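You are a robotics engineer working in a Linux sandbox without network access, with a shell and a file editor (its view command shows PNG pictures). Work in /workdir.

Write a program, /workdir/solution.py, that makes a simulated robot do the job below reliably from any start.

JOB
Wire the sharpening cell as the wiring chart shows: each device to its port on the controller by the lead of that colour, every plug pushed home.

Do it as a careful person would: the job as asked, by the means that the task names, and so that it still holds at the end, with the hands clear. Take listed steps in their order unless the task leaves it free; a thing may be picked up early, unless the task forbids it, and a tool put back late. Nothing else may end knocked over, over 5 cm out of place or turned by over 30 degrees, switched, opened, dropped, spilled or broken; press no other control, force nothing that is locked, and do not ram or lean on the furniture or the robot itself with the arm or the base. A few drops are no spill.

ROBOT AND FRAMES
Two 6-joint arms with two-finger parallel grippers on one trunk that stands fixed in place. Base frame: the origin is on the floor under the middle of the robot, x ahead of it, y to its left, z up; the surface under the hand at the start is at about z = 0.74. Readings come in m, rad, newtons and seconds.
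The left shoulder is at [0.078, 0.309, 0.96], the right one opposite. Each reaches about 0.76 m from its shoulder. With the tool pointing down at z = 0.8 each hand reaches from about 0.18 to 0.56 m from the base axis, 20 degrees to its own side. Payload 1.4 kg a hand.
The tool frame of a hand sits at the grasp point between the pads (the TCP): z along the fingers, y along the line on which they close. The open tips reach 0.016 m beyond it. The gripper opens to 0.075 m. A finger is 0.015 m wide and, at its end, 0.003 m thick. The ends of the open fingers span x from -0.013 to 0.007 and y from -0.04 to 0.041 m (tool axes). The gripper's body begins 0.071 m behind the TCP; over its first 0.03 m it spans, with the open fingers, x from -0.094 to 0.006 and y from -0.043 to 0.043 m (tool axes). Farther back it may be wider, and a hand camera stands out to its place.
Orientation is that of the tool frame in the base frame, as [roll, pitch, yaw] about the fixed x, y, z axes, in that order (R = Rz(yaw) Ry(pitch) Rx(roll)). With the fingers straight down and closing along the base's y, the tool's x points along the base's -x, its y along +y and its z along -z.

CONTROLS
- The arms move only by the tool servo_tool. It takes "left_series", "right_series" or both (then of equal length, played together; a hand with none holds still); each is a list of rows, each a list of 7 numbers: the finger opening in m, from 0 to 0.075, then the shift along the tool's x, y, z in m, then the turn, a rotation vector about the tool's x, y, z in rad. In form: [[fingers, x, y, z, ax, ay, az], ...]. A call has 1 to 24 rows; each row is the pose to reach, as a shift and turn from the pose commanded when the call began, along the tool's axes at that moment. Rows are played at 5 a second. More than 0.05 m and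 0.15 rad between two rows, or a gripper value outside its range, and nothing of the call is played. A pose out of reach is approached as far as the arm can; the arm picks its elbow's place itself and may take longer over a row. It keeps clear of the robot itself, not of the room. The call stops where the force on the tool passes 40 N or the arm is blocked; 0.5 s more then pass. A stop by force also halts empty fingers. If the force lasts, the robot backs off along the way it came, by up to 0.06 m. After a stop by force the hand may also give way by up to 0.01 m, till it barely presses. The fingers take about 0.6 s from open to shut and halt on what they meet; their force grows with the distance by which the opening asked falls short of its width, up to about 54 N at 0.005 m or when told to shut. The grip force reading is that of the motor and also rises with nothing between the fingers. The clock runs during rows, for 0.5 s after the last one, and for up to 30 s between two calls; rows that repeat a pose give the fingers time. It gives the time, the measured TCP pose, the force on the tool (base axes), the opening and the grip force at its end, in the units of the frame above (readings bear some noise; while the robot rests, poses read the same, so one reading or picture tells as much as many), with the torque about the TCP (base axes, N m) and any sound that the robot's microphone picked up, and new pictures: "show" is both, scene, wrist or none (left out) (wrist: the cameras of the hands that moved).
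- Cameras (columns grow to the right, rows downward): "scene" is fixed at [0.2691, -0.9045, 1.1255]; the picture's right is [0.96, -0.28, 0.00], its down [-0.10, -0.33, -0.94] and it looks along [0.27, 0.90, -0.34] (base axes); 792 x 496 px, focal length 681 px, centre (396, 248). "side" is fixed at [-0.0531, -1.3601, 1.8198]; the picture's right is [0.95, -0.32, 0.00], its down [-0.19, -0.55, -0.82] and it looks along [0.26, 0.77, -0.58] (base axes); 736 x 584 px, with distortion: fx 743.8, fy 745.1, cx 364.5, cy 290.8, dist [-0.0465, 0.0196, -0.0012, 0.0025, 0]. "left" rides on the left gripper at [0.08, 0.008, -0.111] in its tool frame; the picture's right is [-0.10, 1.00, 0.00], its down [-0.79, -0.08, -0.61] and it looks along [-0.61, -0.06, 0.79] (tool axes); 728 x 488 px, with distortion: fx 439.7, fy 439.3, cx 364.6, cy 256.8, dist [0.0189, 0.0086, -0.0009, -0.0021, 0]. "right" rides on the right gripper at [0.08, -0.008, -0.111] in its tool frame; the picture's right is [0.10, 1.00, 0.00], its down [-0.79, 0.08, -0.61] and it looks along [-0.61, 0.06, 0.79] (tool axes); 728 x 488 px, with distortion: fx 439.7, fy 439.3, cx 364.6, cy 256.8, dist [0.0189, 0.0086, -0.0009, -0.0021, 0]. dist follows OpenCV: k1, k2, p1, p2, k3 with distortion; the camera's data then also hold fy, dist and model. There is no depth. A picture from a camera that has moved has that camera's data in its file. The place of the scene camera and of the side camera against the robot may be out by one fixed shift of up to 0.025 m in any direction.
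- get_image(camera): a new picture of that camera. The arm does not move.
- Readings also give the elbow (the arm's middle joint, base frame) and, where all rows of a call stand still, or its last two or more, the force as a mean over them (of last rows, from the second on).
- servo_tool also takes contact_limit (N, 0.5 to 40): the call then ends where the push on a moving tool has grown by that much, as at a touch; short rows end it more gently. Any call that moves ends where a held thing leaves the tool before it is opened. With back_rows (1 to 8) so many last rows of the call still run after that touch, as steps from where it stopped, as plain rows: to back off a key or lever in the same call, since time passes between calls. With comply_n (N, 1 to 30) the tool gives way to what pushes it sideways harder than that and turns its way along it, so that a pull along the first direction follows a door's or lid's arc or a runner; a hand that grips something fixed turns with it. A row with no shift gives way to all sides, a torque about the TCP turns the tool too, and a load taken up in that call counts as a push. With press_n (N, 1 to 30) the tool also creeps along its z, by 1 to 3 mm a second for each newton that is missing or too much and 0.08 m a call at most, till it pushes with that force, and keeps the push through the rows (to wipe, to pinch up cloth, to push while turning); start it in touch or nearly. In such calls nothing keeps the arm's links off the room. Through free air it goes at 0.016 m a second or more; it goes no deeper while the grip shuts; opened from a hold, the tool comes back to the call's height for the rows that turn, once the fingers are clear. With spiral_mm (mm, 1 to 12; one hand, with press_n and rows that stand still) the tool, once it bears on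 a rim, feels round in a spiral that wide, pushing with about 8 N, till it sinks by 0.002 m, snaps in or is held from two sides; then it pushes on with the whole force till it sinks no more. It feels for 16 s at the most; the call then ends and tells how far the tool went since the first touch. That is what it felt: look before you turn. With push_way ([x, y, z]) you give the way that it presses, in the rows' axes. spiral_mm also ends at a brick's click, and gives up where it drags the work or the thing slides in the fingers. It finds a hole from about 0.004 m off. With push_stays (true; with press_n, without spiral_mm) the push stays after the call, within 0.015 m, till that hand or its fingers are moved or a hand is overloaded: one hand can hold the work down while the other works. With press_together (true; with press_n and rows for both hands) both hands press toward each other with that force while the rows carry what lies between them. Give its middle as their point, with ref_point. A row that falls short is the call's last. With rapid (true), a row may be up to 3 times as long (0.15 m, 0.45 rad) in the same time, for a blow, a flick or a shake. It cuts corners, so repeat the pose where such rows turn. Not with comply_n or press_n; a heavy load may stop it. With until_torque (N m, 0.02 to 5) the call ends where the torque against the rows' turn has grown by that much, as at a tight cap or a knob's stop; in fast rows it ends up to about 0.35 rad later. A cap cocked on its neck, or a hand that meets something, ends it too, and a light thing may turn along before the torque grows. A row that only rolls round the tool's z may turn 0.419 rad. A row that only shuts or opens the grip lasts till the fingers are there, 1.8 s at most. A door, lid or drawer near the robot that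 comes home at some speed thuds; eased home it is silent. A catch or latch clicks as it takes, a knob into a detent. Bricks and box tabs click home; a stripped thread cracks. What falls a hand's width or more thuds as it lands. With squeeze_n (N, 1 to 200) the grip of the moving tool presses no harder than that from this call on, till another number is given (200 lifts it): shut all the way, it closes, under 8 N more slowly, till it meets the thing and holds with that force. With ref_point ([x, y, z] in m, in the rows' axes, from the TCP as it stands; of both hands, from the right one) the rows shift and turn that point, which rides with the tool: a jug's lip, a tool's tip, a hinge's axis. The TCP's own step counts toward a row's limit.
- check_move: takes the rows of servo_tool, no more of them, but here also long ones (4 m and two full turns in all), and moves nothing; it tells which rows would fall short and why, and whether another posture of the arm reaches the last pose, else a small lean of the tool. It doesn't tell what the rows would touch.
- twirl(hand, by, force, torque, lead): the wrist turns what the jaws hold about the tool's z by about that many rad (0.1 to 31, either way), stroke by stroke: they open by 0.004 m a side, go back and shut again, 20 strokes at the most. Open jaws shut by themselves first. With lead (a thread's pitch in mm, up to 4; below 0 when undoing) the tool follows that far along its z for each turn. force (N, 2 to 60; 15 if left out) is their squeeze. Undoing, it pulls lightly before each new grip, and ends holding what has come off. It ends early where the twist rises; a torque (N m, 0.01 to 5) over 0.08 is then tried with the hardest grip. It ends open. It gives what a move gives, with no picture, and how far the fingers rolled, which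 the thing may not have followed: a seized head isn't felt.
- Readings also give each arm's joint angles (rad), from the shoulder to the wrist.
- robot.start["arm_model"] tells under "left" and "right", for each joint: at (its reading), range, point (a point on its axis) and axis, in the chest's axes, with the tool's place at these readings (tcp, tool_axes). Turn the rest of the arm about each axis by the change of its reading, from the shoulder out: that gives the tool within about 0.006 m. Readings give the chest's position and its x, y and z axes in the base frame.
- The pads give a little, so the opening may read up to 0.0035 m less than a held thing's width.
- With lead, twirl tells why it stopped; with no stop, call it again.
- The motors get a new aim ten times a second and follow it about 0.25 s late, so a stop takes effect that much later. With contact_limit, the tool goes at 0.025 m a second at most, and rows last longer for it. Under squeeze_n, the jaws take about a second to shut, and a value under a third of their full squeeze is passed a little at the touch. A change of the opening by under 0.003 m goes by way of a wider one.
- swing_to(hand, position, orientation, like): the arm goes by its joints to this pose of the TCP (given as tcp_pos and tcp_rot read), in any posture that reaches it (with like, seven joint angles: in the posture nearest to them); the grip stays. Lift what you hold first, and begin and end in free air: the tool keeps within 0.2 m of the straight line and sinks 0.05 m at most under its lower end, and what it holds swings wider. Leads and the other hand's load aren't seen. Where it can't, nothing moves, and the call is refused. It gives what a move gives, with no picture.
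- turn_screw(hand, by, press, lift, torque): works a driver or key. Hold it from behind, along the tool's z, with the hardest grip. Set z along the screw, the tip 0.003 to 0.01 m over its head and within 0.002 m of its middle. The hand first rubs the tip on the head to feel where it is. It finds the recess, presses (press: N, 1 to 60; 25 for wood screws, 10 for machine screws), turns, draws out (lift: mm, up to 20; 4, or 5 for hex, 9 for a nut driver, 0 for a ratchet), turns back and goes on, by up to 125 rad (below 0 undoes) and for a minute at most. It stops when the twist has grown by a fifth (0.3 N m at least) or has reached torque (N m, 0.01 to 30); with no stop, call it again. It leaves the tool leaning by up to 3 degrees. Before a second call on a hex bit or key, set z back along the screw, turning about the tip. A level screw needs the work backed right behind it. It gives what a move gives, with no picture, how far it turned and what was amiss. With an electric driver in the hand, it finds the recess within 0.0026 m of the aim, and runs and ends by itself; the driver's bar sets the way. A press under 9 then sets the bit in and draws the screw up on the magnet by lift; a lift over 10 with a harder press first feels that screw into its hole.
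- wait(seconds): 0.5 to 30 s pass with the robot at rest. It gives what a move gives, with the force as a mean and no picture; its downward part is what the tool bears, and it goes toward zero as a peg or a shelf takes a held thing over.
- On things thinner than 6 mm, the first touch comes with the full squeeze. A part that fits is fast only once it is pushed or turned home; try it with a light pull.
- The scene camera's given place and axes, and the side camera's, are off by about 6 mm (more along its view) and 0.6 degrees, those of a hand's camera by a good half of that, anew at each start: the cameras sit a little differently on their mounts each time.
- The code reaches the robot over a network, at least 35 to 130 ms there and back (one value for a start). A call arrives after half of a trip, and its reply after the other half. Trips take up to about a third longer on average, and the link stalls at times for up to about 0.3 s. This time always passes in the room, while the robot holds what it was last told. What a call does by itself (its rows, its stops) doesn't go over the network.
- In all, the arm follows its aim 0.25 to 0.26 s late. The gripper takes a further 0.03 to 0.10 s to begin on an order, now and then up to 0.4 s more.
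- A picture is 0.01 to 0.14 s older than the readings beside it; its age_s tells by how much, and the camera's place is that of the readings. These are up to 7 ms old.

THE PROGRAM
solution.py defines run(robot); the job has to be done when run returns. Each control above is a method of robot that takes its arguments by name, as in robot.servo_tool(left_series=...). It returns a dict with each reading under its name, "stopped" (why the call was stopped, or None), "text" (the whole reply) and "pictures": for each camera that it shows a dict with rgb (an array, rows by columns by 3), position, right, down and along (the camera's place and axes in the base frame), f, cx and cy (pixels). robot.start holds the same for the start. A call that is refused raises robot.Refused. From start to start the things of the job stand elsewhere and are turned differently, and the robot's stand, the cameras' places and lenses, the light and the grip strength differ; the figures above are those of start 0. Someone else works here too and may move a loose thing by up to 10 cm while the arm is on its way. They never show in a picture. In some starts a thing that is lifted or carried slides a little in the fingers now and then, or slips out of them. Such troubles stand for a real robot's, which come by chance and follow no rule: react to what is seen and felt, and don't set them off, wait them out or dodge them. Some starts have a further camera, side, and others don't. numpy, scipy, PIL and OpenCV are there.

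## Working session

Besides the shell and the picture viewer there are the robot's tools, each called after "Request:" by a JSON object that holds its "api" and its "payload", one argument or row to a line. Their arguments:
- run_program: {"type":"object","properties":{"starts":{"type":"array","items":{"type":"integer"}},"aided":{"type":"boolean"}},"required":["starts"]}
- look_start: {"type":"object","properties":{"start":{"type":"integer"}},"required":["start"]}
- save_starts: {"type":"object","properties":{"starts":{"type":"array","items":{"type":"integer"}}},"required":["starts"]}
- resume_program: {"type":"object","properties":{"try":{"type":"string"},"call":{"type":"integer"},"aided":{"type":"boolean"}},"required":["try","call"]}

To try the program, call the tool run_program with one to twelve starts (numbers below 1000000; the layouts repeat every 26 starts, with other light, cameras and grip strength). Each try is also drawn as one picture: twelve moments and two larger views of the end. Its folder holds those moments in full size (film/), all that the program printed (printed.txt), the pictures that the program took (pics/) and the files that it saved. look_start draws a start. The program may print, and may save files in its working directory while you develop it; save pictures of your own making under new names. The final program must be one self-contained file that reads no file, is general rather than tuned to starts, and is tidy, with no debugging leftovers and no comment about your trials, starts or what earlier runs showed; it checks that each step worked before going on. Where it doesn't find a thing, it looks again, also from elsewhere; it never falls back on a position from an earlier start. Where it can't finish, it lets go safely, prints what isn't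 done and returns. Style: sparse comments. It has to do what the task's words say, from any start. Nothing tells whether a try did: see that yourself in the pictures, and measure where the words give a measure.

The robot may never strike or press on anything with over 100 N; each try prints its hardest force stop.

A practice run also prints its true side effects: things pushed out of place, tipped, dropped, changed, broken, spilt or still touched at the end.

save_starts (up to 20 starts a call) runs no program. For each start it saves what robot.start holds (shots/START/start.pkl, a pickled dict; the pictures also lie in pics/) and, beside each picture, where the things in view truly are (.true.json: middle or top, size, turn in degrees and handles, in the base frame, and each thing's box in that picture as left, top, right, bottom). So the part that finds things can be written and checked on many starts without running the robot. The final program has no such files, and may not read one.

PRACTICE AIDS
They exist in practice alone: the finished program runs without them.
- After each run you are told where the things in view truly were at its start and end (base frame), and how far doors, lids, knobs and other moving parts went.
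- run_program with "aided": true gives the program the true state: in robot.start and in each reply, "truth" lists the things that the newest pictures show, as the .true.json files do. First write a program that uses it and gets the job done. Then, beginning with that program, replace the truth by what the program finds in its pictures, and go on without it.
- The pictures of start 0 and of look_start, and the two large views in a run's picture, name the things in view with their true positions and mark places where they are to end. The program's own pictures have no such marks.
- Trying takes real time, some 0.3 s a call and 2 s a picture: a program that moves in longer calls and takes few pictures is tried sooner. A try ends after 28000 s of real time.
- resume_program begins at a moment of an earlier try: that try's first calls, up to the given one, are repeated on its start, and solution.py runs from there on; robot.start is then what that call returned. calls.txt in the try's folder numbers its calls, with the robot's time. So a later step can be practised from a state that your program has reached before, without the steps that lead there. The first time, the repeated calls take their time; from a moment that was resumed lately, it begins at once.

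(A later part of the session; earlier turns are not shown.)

```bash
cd /workdir && wc -l src/*.py && cat src/h_hands.py
```

```text
   162 src/a_kin.py
   287 src/b_vision.py
   195 src/c_calib.py
   105 src/d_room.py
   312 src/e_arm.py
   270 src/f_plan.py
   287 src/g_find.py
   412 src/h_hands.py
   300 src/i_job.py
    94 src/x_dev.py
  2424 total
def between_pads(H, colour, gap):
    """The pose that a plug takes between shut pads, given how far apart they stay."""
    phi, s = grip_of(H)
    R = turns(-EY, phi) @ H[:3, :3]
    before = np.arctan2(R[1, 0], R[0, 0])
    psi = (np.round(before / (5 * DEG)) + np.arange(-12, 13)) * 5 * DEG
    grips = held(phi, psi, 0.0)
    width = width_in(colour, grips)
    miss = np.abs(width - PAD_GIVE - gap) + (width > width_in(colour, H) + 0.002)
    best = ((miss / 0.0005) ** 2 + ((psi - before) / 0.45) ** 2 + 1.5 * (np.abs(np.sin(2 * psi)) > 0.1)).argmin()
    if miss[best] > 0.0016:
        raise Setback('the %s plug is not between the fingers' % colour)
    R = grips[best, :3, :3]
    return frame(R, apply(H, s * EZ) * [1, 0, 1] - s * R[:, 2])


def in_hand(arm, colour, depth=0.0006, tipping=0.005):
    """Looks how the plug sits in the fingers; depth and tipping tell how little is known of that."""
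    expected = between_pads(arm.plug, colour, arm.gap)
    view = arm.look()
    ray = expected[:3, 3] - view.mount[:3, 3]
    B = frame(turns(EY, np.arctan2(ray[0], ray[2])), np.zeros(3))

    def fit(slid, tipped, depth, tipping):
        H = frame(turns(EY, tipped), PAD) @ shifted(expected, slid * expected[:3, 2] - PAD)
        H, agree, disagree = fit_plug([view], colour, inv(B) @ H, [0.004, 0.0006, depth, 0.008, tipping, 0.008],
                                      [inv(B) @ view.mount])
        return (agree - disagree) / (agree + disagree + 0.05) - 0.4 * abs(tipped), B @ H

    score, H = fit(0, 0, depth, tipping)
    if score < 0.6 or norm((H - expected)[::2, 3]) > 0.0012 + 1.5 * depth:
        say('in hand: slid?', score, gripinfo(H))  #D
        moves = [(slid, 0) for slid in (0, -0.005, 0.005, -0.01, 0.01)] + [(0, k * 0.2) for k in (-3, -2, -1, 1, 2, 3)]
        moved = max((fit(*move, 0.002, max(tipping, 0.025)) for move in moves), key=lambda option: option[0])
        if moved[0] > 0.65 or lacking(view, colour, inv(view.mount) @ expected) > 0.1:
            score, H = moved
        else:
            # It is in its place, but its cable or the background blurs its outline.
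            say('in hand: blurred', moved[0], gripinfo(moved[1]))  #D
            score, H = 0.5, H if apart(H, expected)[0] < 0.0025 else expected
    say('in hand', arm.hand, gripinfo(arm.plug), '->', gripinfo(H), score, arm.gap, truthof(view, view.tool @ H, colour))  #D
    view.fitted = inv(view.mount) @ H
    dump('hand', [view], colour)  #D
    if score < 0.25:
        raise Setback('the %s plug is not seen in the fingers' % colour)
    arm.plug = H
    return view


def park(arm):
    T = frame(attitude(0, 25 * DEG), [0.3, 0.36 * arm.side, 1.04])
    if apart(arm.T, T)[0] > 0.03:
        arm.travel(T)


def fold(arm):
    """Shuts the empty fingers, which then hide less; they open again if they meet something."""
    if arm.opening > 0:
        arm.grip(0.0, 3)
        if arm.gap > 0.0008:
            say('FOLD caught', arm.gap)  #D
            arm.grip(0.05, 3)


def pick(arm, colour, plug, front):
    """Takes a loose plug by its front or its rear and lifts it."""
    def aim():
        cost, T, opening = picking(arm, plug, colour, front)
        if not np.isfinite(cost):
            raise Awkward('the %s plug is out of reach' % colour)
        say('aim', cost, gripinfo(inv(T) @ plug.pose), 'skew', np.arcsin(T[:3, 1] @ plug.pose[:3, 2]) / DEG, 'tilt', np.arcsin(T[2, 1]) / DEG, 'q2', arm.postures(T)[2])  #D
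        # The fingers stay shut down to this height, so that no cable that arches above gets between them.
        height = 0.021 + 0.016 * np.tan(min(np.arcsin(abs(plug.pose[2, 2])), 65 * DEG))
        if height > 0.05:
            arm.opening = opening
        return T, unit(EZ - T[2, 1] * T[:3, 1]), opening, height

    park(arm.other)
    fold(arm)
    T, up, opening, height = aim()
    try:
        arm.travel(T, short_by=0.055 * up)
        view = arm.look()
        plug = find_again(view, plug, colour, arm.room)
        dump('hover', view, colour, [inv(view.T) @ plug.pose] if plug else [])  #D
        if plug is None:
            raise Setback('the %s plug is no longer where it was' % colour)
        T, up, opening, height = aim()
        if apart(arm.T, T)[1] > 0.6:
            arm.travel(T, short_by=0.055 * up)
        arm.move(shifted(T, 0.055 * up), 0.015)
        arm.move(shifted(T, height * up), 0.012, 0.003)
        arm.grip(opening, 3)
        arm.move(shifted(T, 0.018 * up), 0.012, 0.002)
        view = arm.look()
        P, agree, disagree = fit_plug([view], colour, plug.pose, [0.004, 0.004, 0.004, 0.03, 0.03, 0.15])
        ray = P[:3, 3] - view.T[:3, 3]
        P = shifted(P, -ray / ray[2] * max(P[2, 3] - plug.pose[2, 3] - 0.001, 0))
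        dump('low', view, colour)  #D
        say('low', (P - plug.pose)[:3, 3] * 1e3, agree, disagree, truthof(view, P, colour))  #D
        if agree - 0.6 * disagree < 0.35:
            raise Setback('the %s plug is no longer where it was' % colour)
        T = P @ inv(plug.pose) @ T
        arm.move(shifted(T, 0.01 * up), 0.006, 0.0015)
        arm.move(T, 0.004)
        arm.settle(T, (0.0018, 0.0018, 0.0012), tries=2)
        arm.settle(T, 0.0035, tries=4)
        say('touch', (arm.T - T)[:3, 3] * 1e3, 'load', arm.load * 1e3)  #D
        if apart(arm.T, T)[0] > 0.006:
            raise Awkward('the fingers do not get down to the %s plug' % colour)
        H = inv(arm.T) @ P
        arm.grip(0.0, 4)
        say('shut', arm.hand, gripinfo(H), arm.gap, arm.reply['stopped'])  #D
        arm.plug = between_pads(H, colour, arm.gap)
    finally:
        arm.room.tried.append(T)
    lift_clear(arm, colour)


def lift_clear(arm, colour):
    """Lifts a plug that has just been gripped, and puts it back if another lead's cable comes up with it."""
    T = arm.T
    for rise, depth, tipping in ((0.04, 0.0015, 0.06), (0.035, 0.001, 0.02)):
        arm.withdraw(0, rise, 0.012)
        if not in_jaws(in_hand(arm, colour, depth, tipping), colour, arm.room) or len(arm.room.tried) > 5:
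            return
    arm.move(shifted(T, 0.004 * EZ), 0.01)
    let_go(arm)
    raise Setback('another cable is caught with the %s plug' % colour)


def taking(giver, colour, socket):
    """The grips by which the other hand may take a held plug, their costs, and the plug's poses when home."""
    taker = giver.other
    rear, rear_costs = rear_grips(colour)
    if grip_of(giver.plug)[1] > 0:
        grips, (costs, homes) = rear, insertion(taker, socket, colour, rear)
        costs = costs + rear_costs
    else:
        (grips, costs), homes = front_grips(colour), None
        later = insertion(giver, socket, colour, rear)[0] + rear_costs
        good = later < later.min() + 1.5
        costs = costs + [np.min(crowding(taker, G, giver, rear[good], colour) + later[good], initial=np.inf) for G in grips]
    return grips, costs + crowding(giver, giver.plug, taker, grips, colour), homes


def take(giver, colour, P, G):
    """Brings a held plug to the pose P, where the other hand shuts on it with the grip G."""
    taker = giver.other
    giver.travel(P @ inv(giver.plug), 0.025)
    seen = in_hand(giver, colour)
    if crowding(giver, giver.plug, taker, G[None], colour)[0] > 7.5:
        raise Setback('the %s plug has shifted in the fingers' % colour)
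    P = giver.T @ giver.plug
    taker.opening = width_in(colour, G) + SPREAD + 0.012
    taker.travel(backed(P @ inv(G), 0.05))
    for back in (0.03, 0.012):
        taker.move(backed(P @ inv(G), back), 0.012, 0.002)
        view = taker.look()
        before = P  #D
        P = aligned(view, colour, P, 0.008 + 0.3 * back)
        camera = shifted(giver.T @ seen.mount, P[:3, 3] - (giver.T @ giver.plug)[:3, 3])
        Q, agree, disagree = fit_plug([view, seen], colour, P, [0.003] * 3 + [0.05] * 3, [view.T, camera])
        say('take', (inv(taker.T) @ Q - inv(taker.T) @ before)[:3, 3] * 1e3, np.degrees(apart(P, Q)[1]), agree, disagree, truthof(view, Q, colour))  #D
        dump('take', [view], colour)  #D
        if disagree > 0.45 * agree:
            raise Setback('the other hand does not make out the %s plug' % colour)
        P = Q
        taker.opening = width_in(colour, G) + SPREAD
    before = giver.T @ giver.plug
    taker.move(P @ inv(G), 0.005, 0.001)
    H = inv(taker.T) @ giver.T @ giver.plug @ inv(before) @ P
    say('at', (H - G)[:3, 3] * 1e3, 'giver moved', apart(giver.T @ giver.plug, before)[0] * 1e3, 'load', taker.load * 1e3)  #D
    if apart(G, H)[0] > 0.0035:
        raise Setback('the hands did not meet to pass the %s plug' % colour)
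    for squeeze, excess in ((10, 0.001), (200, 0.0003)):
        taker.grip(0.0, 6, squeeze_n=squeeze)
        say('squeeze', squeeze, (taker.gap - width_in(colour, G)) * 1e3)  #D
        if taker.gap > width_in(colour, G) + excess:
            taker.grip(taker.gap + SPREAD, 3, squeeze_n=200)
            raise Setback('the fingers caught more than the %s plug' % colour)
    taker.plug = between_pads(H, colour, taker.gap)


def hand_over(giver, colour, socket, spot, anchor):
    """Passes a plug to the other hand, which takes it by the free end."""
    taker, shun = giver.other, []
    while taker.plug is None:
        cost, P, G = meeting(giver, taker, *taking(giver, colour, socket), spot, anchor, shun)
        if not np.isfinite(cost) or len(shun) == 3:
            raise Setback('the hands cannot pass the %s plug' % colour)
        say('meet', giver.hand, cost, P[:3, 3], P[:3, 2], gripinfo(G), 'q2', giver.postures(P @ inv(giver.plug))[2], taker.postures(P @ inv(G))[2])  #D
        try:
            take(giver, colour, P, G)
        except Setback:
            say('RETAKE', sys.exc_info()[1])  #D
            shun.append((P, G))
            if apart(taker.T, giver.T)[0] < 0.1:
                taker.grip(taker.gap + SPREAD if taker.opening == 0 else taker.opening, 3)
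                taker.withdraw(0.05)
            park(taker)
            in_hand(giver, colour)
    giver.grip(giver.gap + SPREAD, 3)
    giver.plug = None
    giver.withdraw(0.03, pace=0.01)
    giver.withdraw(0.035, pace=0.02)
    park(giver)
    in_hand(taker, colour, 0.0025, 0.02)


def pin_at(arm, colour, R, place):
    """The tool's pose that puts the held plug's tip at a place, with the plug turned as R."""
    return frame(R, place - R @ pin_tip(colour)) @ inv(arm.plug)


def opening_of(socket, view, cal, level):
    """Where a picture shows a socket's opening, by the marks around it if it is hidden."""
    places = apply(cal.row, MARKS)
    marks = view.marks()
    pairs = match_marks(marks, places, 0.005)
    uv = view.project(cal.socket(socket))
    if len(pairs):
        weight = 1 / (np.linalg.norm(places[pairs[:, 0]] - cal.socket(socket), axis=1) + 0.015) ** 2
        uv = uv + np.average(marks[pairs[:, 1], :2] - view.project(places[pairs[:, 0]]), 0, weight)
    say('hole', list(SOCKETS).index(socket) in pairs[:, 0], len(pairs), uv - view.project(cal.socket(socket)))  #D
    return view.on_level(uv, level)


def lower(arm, colour, R, place, within):
    """Lets the pin down on a place until it rests there, within so much, or is well below it; returns its offset."""
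    tip, stalls = apply(arm.plug, pin_tip(colour)), 0
    T = pin_at(arm, colour, R, place + 0.004 * EZ)
    arm.move(T, 0.004)
    arm.settle(T, (within, within, 0.002), tip, 5)
    lowest, grit, load = apply(arm.T, tip)[2], arm.grit.copy(), arm.load
    trace = [(apply(arm.T, tip) - place) * 1e3]  #D
    for _ in range(16):
        arm.settle(pin_at(arm, colour, R, np.r_[place[:2], lowest - 0.0022 - 0.001 * min(stalls, 2)]), 0.0008, tip, 1)
        at = apply(arm.T, tip)
        stalls, lowest = (stalls + 1, lowest) if at[2] > lowest - 0.0006 else (0, at[2])
        # What stops the pin is not the joints' friction.
        arm.grit, arm.load = grit.copy(), load
        trace.append((at - place) * 1e3)  #D
        if stalls >= 3 and norm((at - place)[:2]) < within or stalls == 7 or lowest < place[2] - 0.006:
            break
    say('lower', *['%.1f,%.1f,%.1f' % tuple(t) for t in trace], 'load', load * 1e3, truthof(None, arm.T @ arm.plug, colour))  #D
    return at - place


def push_home(arm, colour, level):
    """Presses the held plug down, harder step by step; returns whether it snapped home."""
    tip = apply(arm.plug, pin_tip(colour))
    sunk = level - apply(arm.T, tip)[2]
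    trace = []  #D
    for force in (4, 8, 11, 14, 17, 20):
        if arm.snapped or force > 14 and sunk < 0.0015 and level - apply(arm.T, tip)[2] < 0.006:
            break
        if arm.press(force, tip):
            break
        trace.append('%d:%.1f' % (force, (apply(arm.T, tip)[2] - level) * 1e3))  #D
    if arm.snapped:
        arm.press(10, tip)
    arm.relax()
    say('push', *trace, 'relaxed', (apply(arm.T, tip)[2] - level) * 1e3, arm.snapped, truthof(None, arm.T @ arm.plug, colour))  #D
    return arm.snapped


def cable_by(view, colour, hole):
    """The direction in which a picture with the held plug shows a cable lying on the seat round a hole, or None."""
    steps = np.arange(-0.011, 0.011, 0.0005)
    spots = np.c_[tuple(grid(steps, steps, 0.0017))]
    others = (view.vivid & (silhouette(view, colour, view.fitted, 0.002) == 0)).astype(np.uint8)
    # A cable that looks too thick hangs in the air, nearer to the camera.
    near = spots[sample(thinner(others, 0.0051 * view.scale(hole)), view.project(hole + spots)) > 0.5, :2]
    if len(near): say('cable by', len(near), np.sort(np.linalg.norm(near, axis=1))[:12:11] * 1e3)  #D
    if len(near) < 100 or (np.linalg.norm(near, axis=1) < PLUGS[colour][0][1]).sum() < 12:
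        return None
    normal = np.linalg.eigh(np.cov(near.T))[1][:, 0]
    return np.r_[normal * np.copysign(1, near.mean(0) @ normal), 0]


def rake(arm, colour, R, hole, way):
    """Pushes a cable away from a socket with the held plug's pin."""
    start = hole + 0.007 * (np.cross(EZ, way) - way)
    turn, length = grid(np.arange(-1, 2) * 40 * DEG, (0.025, 0.035, 0.045))
    ends = pin_at(arm, colour, R, start + turns(EZ, turn) @ way * length[:, None] - 0.001 * EZ)
    cost = strain(arm, ends, arm.gap)[0] - 100 * length * np.cos(turn)
    say('RAKE', way, cost.min(), length[cost.argmin()])  #D
    if np.isfinite(cost.min()):
        arm.withdraw(0, 0.012)
        arm.move(pin_at(arm, colour, R, start + 0.012 * EZ), 0.01)
        lower(arm, colour, R, start, 0.003)
        arm.move(ends[cost.argmin()], 0.004)
        arm.withdraw(0, 0.015)
        arm.move(pin_at(arm, colour, R, hole + 0.012 * EZ), 0.01)


def insert(arm, colour, socket):
    """One go at a socket with the held plug."""
    cal = arm.cal
    (cost,), (home,) = insertion(arm, socket, colour, arm.plug[None])
    say('insert', colour, socket, arm.hand, cost, 'q2', arm.postures(home @ inv(arm.plug))[2])  #D
    if not np.isfinite(cost):
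        raise Setback('the %s plug is held badly for its socket' % colour)
    R = home[:3, :3]
    arm.room.tried.append(home @ inv(arm.plug))
    arm.travel(pin_at(arm, colour, R, cal.socket(socket) + 0.018 * EZ), 0.025)
    view = in_hand(arm, colour)
    if cal.learn(view):
        note_labels(view, arm.room)
    hole = opening_of(socket, view, cal, TOP)
    away = unit((hole - view.T[:3, 3]) * [1, 1, 0])
    # With the pin's tip resting beside the opening, one picture tells how far apart they are.
    offset = lower(arm, colour, R, hole + away * beside(colour), 0.002)
    if norm(offset[:2]) > 0.006 or offset[2] > 0.006:
        raise Setback('something holds the %s plug back' % colour)
    view = in_hand(arm, colour)
    level = np.clip(apply(arm.T @ arm.plug, pin_tip(colour))[2], TOP - 0.008, TOP + 0.008)
    hole = opening_of(socket, view, cal, level)
    dump('socket', view, colour, marks=[hole])  #D
    way = cable_by(view, colour, hole)
    if way is not None:
        rake(arm, colour, R, hole, way)
    spots = np.c_[tuple(grid(np.arange(-6, 7) * 0.0005, np.arange(-6, 7) * 0.0005, 0))]
    chance, drift = np.exp(-((spots ** 2).sum(1) - 0.3 * (spots @ away) ** 2) / 0.002 ** 2), np.zeros(3)
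    for _ in range(4):
        aim = spots[chance.argmax()] - drift
        arm.withdraw(0, level + 0.006 - apply(arm.T @ arm.plug, pin_tip(colour))[2])
        arm.snapped = False
        offset = lower(arm, colour, R, hole + aim, 0.0008) * [1, 1, 0]
        say('landed', (aim + offset) * 1e3, 'away', away)  #D
        if norm(offset) < 0.005 and push_home(arm, colour, level) or arm.snapped:
            return
        chance *= 1 - 0.9 * np.exp(-((spots - aim - offset) ** 2).sum(1) / 0.0015 ** 2)
        drift = np.clip(0.6 * offset, -0.002, 0.002)
    raise Setback('the %s plug did not go into %s' % (colour, socket))


def seat_plug(arm, colour, socket, spot, anchor):
    """Passes a held plug between the hands until one has it right, and puts it in; returns that arm."""
    for _ in range(3):
        for _ in range(3):
            if insertion(arm, socket, colour, arm.plug[None])[0][0] < 12:
                break
            hand_over(arm, colour, socket, spot, anchor)
            arm = arm.other
        if attempt(insert, arm, colour, socket):
            return arm
        arm.withdraw(0, 0.03)
        in_hand(arm, colour)
    raise Setback('the %s plug does not go into %s' % (colour, socket))


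def let_go(arm):
    """Opens the fingers and draws them up out of the cable's way."""
    arm.grip(max(arm.gap + RELEASE + PAD_GIVE, 0.016), 3)
    arm.plug = None
    arm.withdraw(0.02, 0.015, 0.01)
    arm.follow(arm.column(arm.q, 0.92), 0.02)
    arm.opening = 0.05
    arm.follow(arm.column(arm.q, 0.96), 0.01)


def lay_down(arm, colour, places, costs):
    """Lays the held plug on the table at one of some places."""
    k, yaw, lean = grid(np.arange(len(places)), np.arange(-90, 91, 15) * DEG, np.arange(-15, 46, 10) * DEG)
    T = frame(attitude(yaw, lean), places[k])
    P = T @ arm.plug
    low = np.minimum(apply(P, np.array([pin_tip(colour), -0.02 * EZ]))[..., 2].min(1) - 0.005, T[:, 2, 3] - 0.016)
    T = shifted(T, np.outer(TABLE + 0.002 - low, EZ))
    cost = (costs[k] + strain(arm, T, 0.03)[0] + 3 * P[:, 2, 2] ** 2 + 0.5 * P[:, 0, 2]
            + 100 * np.maximum(arm.span(T) - 0.22, 0))
    T = T[cost.argmin()]
    say('lay down', T[:3, 3], cost.min())  #D
    arm.travel(T, 0.02, 0.02 * EZ)
    arm.move(T, 0.006)
    let_go(arm)


def catch(arm, T):
    """Takes a cable between the fingers at the pose T."""
    park(arm.other)
    arm.opening = TOWING
    arm.room.tried.append(T)
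    arm.travel(T, 0.025, 0.025 * EZ)
    arm.move(shifted(T, 0.015 * EZ), 0.01, 0.002)
    arm.move(T, 0.005)
    arm.settle(T, (0.002, 0.002, 0.001), tries=2)
    arm.grip(0.0, 4)
    say('tow', arm.hand, T[:3, 3], (arm.T - T)[:3, 3] * 1e3, 'gap', arm.gap)  #D
    if not 0.0005 < arm.gap < 0.005:
        let_go(arm)
        raise Setback('the fingers did not catch the cable')


def tow(arm, plug, places, costs):
    """Carries a plug by its held cable to one of some places."""
    T = arm.T
    hanging = min(norm(T[:3, 3] - plug), 0.15)
    k, share, yaw, pitch = grid(np.arange(len(places)), (1.0, 0.75, 0.5), np.arange(-1, 2) * 30 * DEG, np.arange(3) * 15 * DEG)
    shifts = (places[k] - plug) * [1, 1, 0] * share[:, None]
    ends = T[:3, 3] + shifts + (TABLE + 0.02 + 0.1 * hanging - T[2, 3]) * EZ
    goals = frame(turns(-EY, pitch) @ turns(EZ, yaw) @ T[:3, :3], ends)
    cost = (costs[k] + strain(arm, goals, TOWING)[0] + 4 * (1 - share) + 8 * short(np.linalg.norm(shifts, axis=1), 0.08)
            + yaw ** 2 + pitch ** 2 + 10 * short(arm.room.clearance(np.insert(ends - 0.016 * EZ, 3, 0, axis=1)), 0.05))
    if arm.room.anchor is not None:
        cost += 60 * np.maximum(np.linalg.norm(ends - arm.room.anchor, axis=1) - min(0.32 - 1.2 * hanging, 0.22), 0)
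    say('tow to', ends[cost.argmin()], cost.min(), share[cost.argmin()], yaw[cost.argmin()], pitch[cost.argmin()])  #D
    if np.isfinite(cost.min()):
        arm.travel(goals[cost.argmin()], 0.02, 0.025 * EZ, TOP + 0.05 + 0.5 * hanging)
        arm.move(goals[cost.argmin()], 0.006)
    let_go(arm)
```

```bash
cd /workdir && cat src/i_job.py
```

```text
WIRING = {'green': ('2', 'lamp'), 'yellow': ('3', 'sensor'), 'blue': ('CAM', 'camera'), 'red': ('MOTOR', 'relay')}
# For the right or left hand: places from which to look for the controller, then poses in the row's frame.
FIRST_LOOKS = [(0.33, 0.05), (0.38, 0.0), (0.29, 0.0), (0.36, 0.14), (0.42, 0.08), (0.33, -0.08)]
LATER_LOOKS = [(0.02, 0.0, 0.9, -25, 25, 0), (-0.03, -0.04, 0.93, -30, 10, -20), (0.0, 0.05, 0.88, 10, 15, 15),
               (0.0, 0.14, 0.95, -60, 0, 0), (-0.03, 0.28, 0.94, 0, 10, 0)]
PATIENCE = 5000
AROUND = np.array([[1, 0, 0], [0, 1, 0], [-1, 0, 0], [0, -1, 0]])
# Where to look for a lost plug, from the middle between its lead's sockets.
SEARCH = np.array([[0.17, 0, 0], [0.2, 0.17, 0], [0.2, -0.17, 0], [0, 0.08, 0], [0, -0.08, 0], [0.05, 0.3, 0],
                   [0.05, -0.3, 0]]) + (TABLE - TOP) * EZ


def distinct(places):
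    kept = []
    for place in places:
        if all(norm(place - other) > 0.04 for other in kept):
            kept.append(place)
    return kept


class Job:
    def __init__(self, robot):
        start, hands = robot.start, ('left', 'right')
        chains = {hand: Chain(start['arm_model'][hand], np.round(start['chest position'], 3)) for hand in hands}
        views = {hand: View(start['pictures'][hand]) for hand in hands}
        self.cal = Calibration(chains, {hand: inv(chain.fk(chain.q0)) @ views[hand].T for hand, chain in chains.items()})
        for hand, view in views.items():
            self.cal.learn_tips(hand, view)
        self.room = Room(self.cal)
        self.arms = [Arm(robot, hand, chain, self.room) for hand, chain in chains.items()]
        self.arms[0].other, self.arms[1].other = self.arms[::-1]
        self.seen = {colour: [] for colour in PLUGS}

    def study(self, arm, T):
        """Calibrates an arm on a picture from a pose; returns how many marks it showed."""
        if not attempt(arm.travel, T):
            return 0
        view = arm.look()
        self.cal.learn_tips(arm.hand, view)
        count = self.cal.learn(view)
        if count:
            note_labels(view, self.room)
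        dump('survey', view, 'red', [])  #D
        return count

    def survey(self):
        """Finds the row of boxes and calibrates both arms on it."""
        for arm in self.arms:
            park(arm)
        for arm in self.arms[::-1]:
            R = attitude(-20 * DEG * arm.side, 10 * DEG)
            if not any(self.study(arm, frame(R, [x, y * arm.side, 0.97])) for x, y in FIRST_LOOKS):
                raise Setback('the controller was not found')
            for x, y, z, yaw, lean, side in LATER_LOOKS:
                ahead, aside = grid((0, 0.03, -0.03), (0, 0.04, 0.08, 0.12, 0.16))
                places = np.c_[x + ahead, (y + aside) * arm.side, z + 0 * aside]
                poses = frame(attitude(arm.side * yaw * DEG, lean * DEG, arm.side * side * DEG), apply(self.cal.row, places))
                q = arm.postures(poses)
                cost = effort(arm, q) + 20 * np.hypot(ahead, aside)
                cost[arm.clearance(np.nan_to_num(q)) < 0.015] = np.inf
                if np.isfinite(cost.min()):
                    self.study(arm, poses[cost.argmin()])
            park(arm)
        say('survey', self.cal.place, list(self.cal.tips), len(self.cal.sights))  #D

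    def look_at(self, targets, distance, earlier=(), slant=0.0):
        """Looks at some places with the hand that sees them best, from another side than earlier pictures did."""
        centre = np.mean(targets, axis=0)
        earlier = [view for view in earlier if view.inside(view.project(centre), 20)]
        shun = [unit(centre - view.T[:3, 3]) for view in earlier]
        for _ in range(3):
            options = []
            for arm in self.arms:
                cost, T = viewpoint(arm, np.array(targets), distance, shun, slant)
                options.append((cost + sum(view.hand != arm.hand for view in earlier[-1:]) + apart(arm.T, T)[0], arm, T))
            cost, arm, T = cheapest(options)
            if not np.isfinite(cost):
                break
            attempt(park, arm.other)
            if attempt(arm.travel, T):
                fold(arm)
                return arm.look()
            shun.append(unit(centre - apply(T, self.cal.mounts[arm.hand][:3, 3])))
        return None

    def order(self):
        """Looks over the table; returns the leads' colours, those that lie on others first."""
        above = set()
        for side in (-1, 1):
            targets = [apply(self.cal.row, [x, side * y, TABLE]) for x in (0.14, 0.23, 0.32) for y in (0, 0.17, 0.34)]
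            view = self.look_at(targets, 0.4)
            if view is not None:
                dump('over', view, 'red', [])  #D
                above |= overlaps(view, self.room)
                for colour, places in self.seen.items():
                    places += [view.on_level(uv, TABLE + 0.006) for uv in blobs(view, colour, self.room)]
        order, left = [], list(WIRING)
        while left:
            order.append(min(left, key=lambda colour: sum((other, colour) in above for other in left)))
            left.remove(order[-1])
        say('order', order, above, {c: len(distinct(p)) for c, p in self.seen.items()})  #D
        return order

    def open_sockets(self, colour):
        return [name for name in WIRING[colour] if name not in self.room.plugged]

    def middle(self, colour):
        return np.mean([self.cal.socket(name) for name in WIRING[colour]], axis=0)

    def find(self, colour):
        """A lead's loose plugs."""
        count = len(self.open_sockets(colour))
        seen = distinct(self.seen[colour])
        search = seen[count:] + list(self.middle(colour) + SEARCH)
        targets = seen[:count] or [search.pop(0)]
        views, plugs, hints, chased = [], [], [], []
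        for k in range(12):
            spread = 0.025 if hints or count == 2 else 0.07
            view = self.look_at([place + spread * way for place in targets for way in AROUND], 0.27, views)
            if view is not None:
                views.append(view)
                hints = find_plugs(views, colour, self.room, plugs)
                dump('find', view, colour, [inv(view.T) @ plug.pose for plug in plugs])  #D
                say('find', colour, k, view.hand, [fmt(plug.pose[:3, 3]) for plug in plugs], len(hints), truths(colour))  #D
            if len(plugs) >= count or plugs and k >= 2:
                break
            chased += targets
            hints = [place for place in hints if sum(norm(place - other) < 0.04 for other in chased) < 3]
            targets = distinct(hints + (targets if hints and k == 0 else []))[:count - len(plugs)]
            if not targets and view is not None:
                targets = [place for place in cable_end(view, colour, self.room, self.middle(colour))
                           if all(norm(place - other) > 0.06 for other in chased)]
            if not targets and not search:
                break
            targets = targets or [search.pop(0)]
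        self.seen[colour] = [plug.pose[:3, 3] for plug in plugs]
        if not plugs:
            raise Awkward('no loose %s plug is in sight' % colour)
        return plugs

    def plan(self, colour, plugs, limit):
        """Which plug goes to which socket, which arm picks it up, and whether by its front."""
        sockets, (grips, costs) = self.open_sockets(colour), rear_grips(colour)
        fits = {(arm, name): min((insertion(arm, name, colour, grips)[0] + costs).min(), 15)
                for arm in self.arms for name in sockets}
        options = []
        for plug, arm, front in product(plugs, self.arms, (True, False)):
            cost = picking(arm, plug, colour, front)[0]
            # The port comes first: nothing tall stands by it that the cable could wind round.
            options += [(cost + fits[arm.other if front else arm, name] + 6 * (name != WIRING[colour][0])
                         + 18 * abs(plug.pose[1, 3] - self.cal.socket(name)[1]), plug, name, arm, front)
                        for name in sockets if cost < limit]
            say('  option', plug.pose[:3, 3], arm.hand, front, cost, [round(fits[arm.other if front else arm, name], 1) for name in sockets])  #D
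        if not options:
            raise Awkward('the %s plug lies badly for the hands' % colour)
        cost, plug, socket, arm, front = cheapest(options)  #D
        say('plan', colour, socket, cost, plug.pose[:3, 3], plug.pose[:3, 2], arm.hand, 'front' if front else 'rear')  #D
        return cheapest(options)[1:]

    def connect(self, colour, limit):
        """Puts one loose plug of a lead in one of its sockets, unless picking it up costs more than a limit."""
        room = self.room
        ends = [self.cal.socket(name) + 0.06 * EZ for name in WIRING[colour] if name in room.plugged]
        room.anchor, room.bow = ends[0] if ends else None, None
        plugs = self.find(colour)
        plug, socket, arm, front = self.plan(colour, plugs, limit)
        others = [other.pose for other in plugs if other is not plug]
        anchor = (ends + [apply(P, TAIL) for P in others + [plug.pose]])[0]
        spot = np.r_[(plug.pose[:2, 3] + self.cal.socket(socket)[:2]) / 2, 0.91]
        pick(arm, colour, plug, front)
        # A cable keeps its curve, so the plug's roll decides where the lead's other end comes to lie.
        outward = unit(EX + 0.7 * unit((anchor - self.cal.socket(socket)) * [1, 1, 0]))
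        if others:
            room.bow = unit((others[0] - plug.pose)[:3, 3] @ (arm.T @ arm.plug)[:3, :3] * [1, 1, 0]), outward
        job_save(self, colour=colour, socket=socket, hand=arm.hand, spot=spot, anchor=anchor)  #D
        arm = seat_plug(arm, colour, socket, spot, anchor)
        axes = (arm.T @ arm.plug)[:3, :3]
        room.plugged[socket] = Seat(colour, np.arctan2(-axes[0, 1], axes[1, 1]))
        room.tried.clear()
        self.seen[colour] = [] if ends else [self.cal.socket(socket) + 0.17 * outward + (TABLE - TOP) * EZ]
        say('DONE', colour, socket, '' if room.bow is None else axes @ room.bow[0])  #D
        let_go(arm)

    def places_for(self, colour, others=()):
        seen = [place for other, places in self.seen.items() if other != colour for place in places]
        return free_places(self.middle(colour), seen + list(others))

    def shift(self, colour):
        """Moves a lead's loose plug out into the open by its cable."""
        centre = (self.seen[colour] + [self.middle(colour) + SEARCH[0] / 2])[0]
        views, cable = [], []
        for k in range(7):
            views += filter(None, [self.look_at(centre + np.vstack([0.08 * AROUND, 0.01 * AROUND]), 0.3, views, min(k, 1) * 0.5)])
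            dump('tow', views[-1], colour, [])  #D
            if len(views) > 3:
                cable = lead_points(views, colour, self.room, centre)
                if (np.linalg.norm(cable - centre, axis=1) < 0.08).sum() > 100:
                    break
        if len(cable) < 20:
            raise Setback('the %s cable is not in sight' % colour)
        others = np.vstack([lead_points(views, other, self.room, centre) for other in PLUGS if other != colour])
        plug = centre if self.seen[colour] else max(cable, key=lambda point: norm(point - self.middle(colour)))
        for _ in range(2):
            cost, T, arm = cheapest([(*towing(arm, cable, others, plug), arm) for arm in self.arms])
            say('shift', colour, plug, len(views), len(cable), len(others), cost)  #D
            if cost < 30 and attempt(catch, arm, T):
                tow(arm, plug, *self.places_for(colour, others))
                self.seen[colour] = [plug + (arm.T - T)[:3, 3] * [1, 1, 0], *self.seen[colour][1:], plug]
                return
        raise Setback('the %s cable is out of reach' % colour)

    def retire(self, arm, colour):
        if arm.plug is not None:
            lay_down(arm, colour, *self.places_for(colour))
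            self.seen[colour].insert(0, np.r_[arm.T[:2, 3], TABLE])
        park(arm)

    def recover(self, colour):
        """Lays down what a hand still holds and takes both hands away."""
        holder = next((arm for arm in self.arms if arm.plug is not None and arm.gap > 0.0015), None)
        arms = sorted(self.arms, key=lambda arm: arm is holder)
        for arm in arms:
            if arm is not holder:
                arm.plug = None
                if arm.T[2, 3] < 1.0:
                    arm.grip(max(arm.opening, arm.gap + RELEASE), 3)
                    arm.withdraw(0.02, 0.02)
        for _ in range(4):
            arms = [arm for arm in arms if not attempt(self.retire, arm, colour)]
            for arm in arms:
                if arm.plug is None:
                    fold(arm)
                arm.withdraw(0.015, 0.025)
        if holder is not None and holder.plug is not None:
            let_go(holder)

    def inspect(self):
        """Looks at the seated plugs, and counts those as loose that are not seen home in their sockets."""
        self.room.popped = False
        for group in (('camera', 'sensor'), ('CAM', '1', '2', '3', '4', 'MOTOR'), ('lamp', 'relay')):
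            doubted, views = {name: [] for name in group if name in self.room.plugged}, []
            while doubted and len(views) < 3:
                view = self.look_at([self.cal.socket(name) + 0.015 * EZ for name in doubted], 0.24, views, 40 * DEG)
                if view is None:
                    break
                views.append(view)
                self.cal.learn(view)
                for name, readings in doubted.items():
                    readings.append(seat_gap(view, name, self.room))
                doubted = {name: readings for name, readings in doubted.items() if not is_home(readings, False)}
                dump('check', view, 'red', [])  #D
            for name, readings in doubted.items():
                if readings and not is_home(readings, True):
                    say('NOT SEATED', name)  #D
                    self.seen[self.room.plugged.pop(name).colour].insert(0, self.cal.socket(name))

    def lay(self, colour):
        """Connects both ends of a lead, trying again after setbacks."""
        setbacks, shifts, awkward = 0, 0, False
        while self.open_sockets(colour) and setbacks < 7 and self.arms[0].reply['time_s'] < PATIENCE:
            try:
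                job_save(self, colour=colour)  #D
                if self.room.popped:
                    self.inspect()
                if awkward:
                    shifts, awkward = shifts + 1, False
                    self.shift(colour)
                self.connect(colour, 8 + 4 * shifts)
                setbacks = shifts = 0
            except TROUBLE as setback:
                say('SETBACK', colour, setback, '' if isinstance(setback, Setback) else 'CRASH ' + traceback.format_exc()[-900:].replace('\n', '|'))  #D
                setbacks += 1
                awkward = isinstance(setback, Awkward) or setbacks % 3 == 0
                self.recover(colour)

    def wire(self):
        self.survey()
        order = self.order()
        for _ in range(4):
            for colour in order:
                attempt(self.lay, colour)
            attempt(self.inspect)
            if not any(self.open_sockets(colour) for colour in order):
                break


def run(robot):
    robot = Spy(robot)  #D
    job = Job(robot)
    try:
        job.wire()
    except TROUBLE as trouble:
        print('Stopped early: %s.' % trouble)
    attempt(job.recover, None)
    missing = [(colour, socket) for colour in WIRING for socket in job.open_sockets(colour)]
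    for colour, socket in missing:
        print('Not done: the %s lead is not plugged into socket "%s".' % (colour, socket))
    if not missing:
        print('All four leads are plugged in.')
    say('END', TIMES)  #D
```

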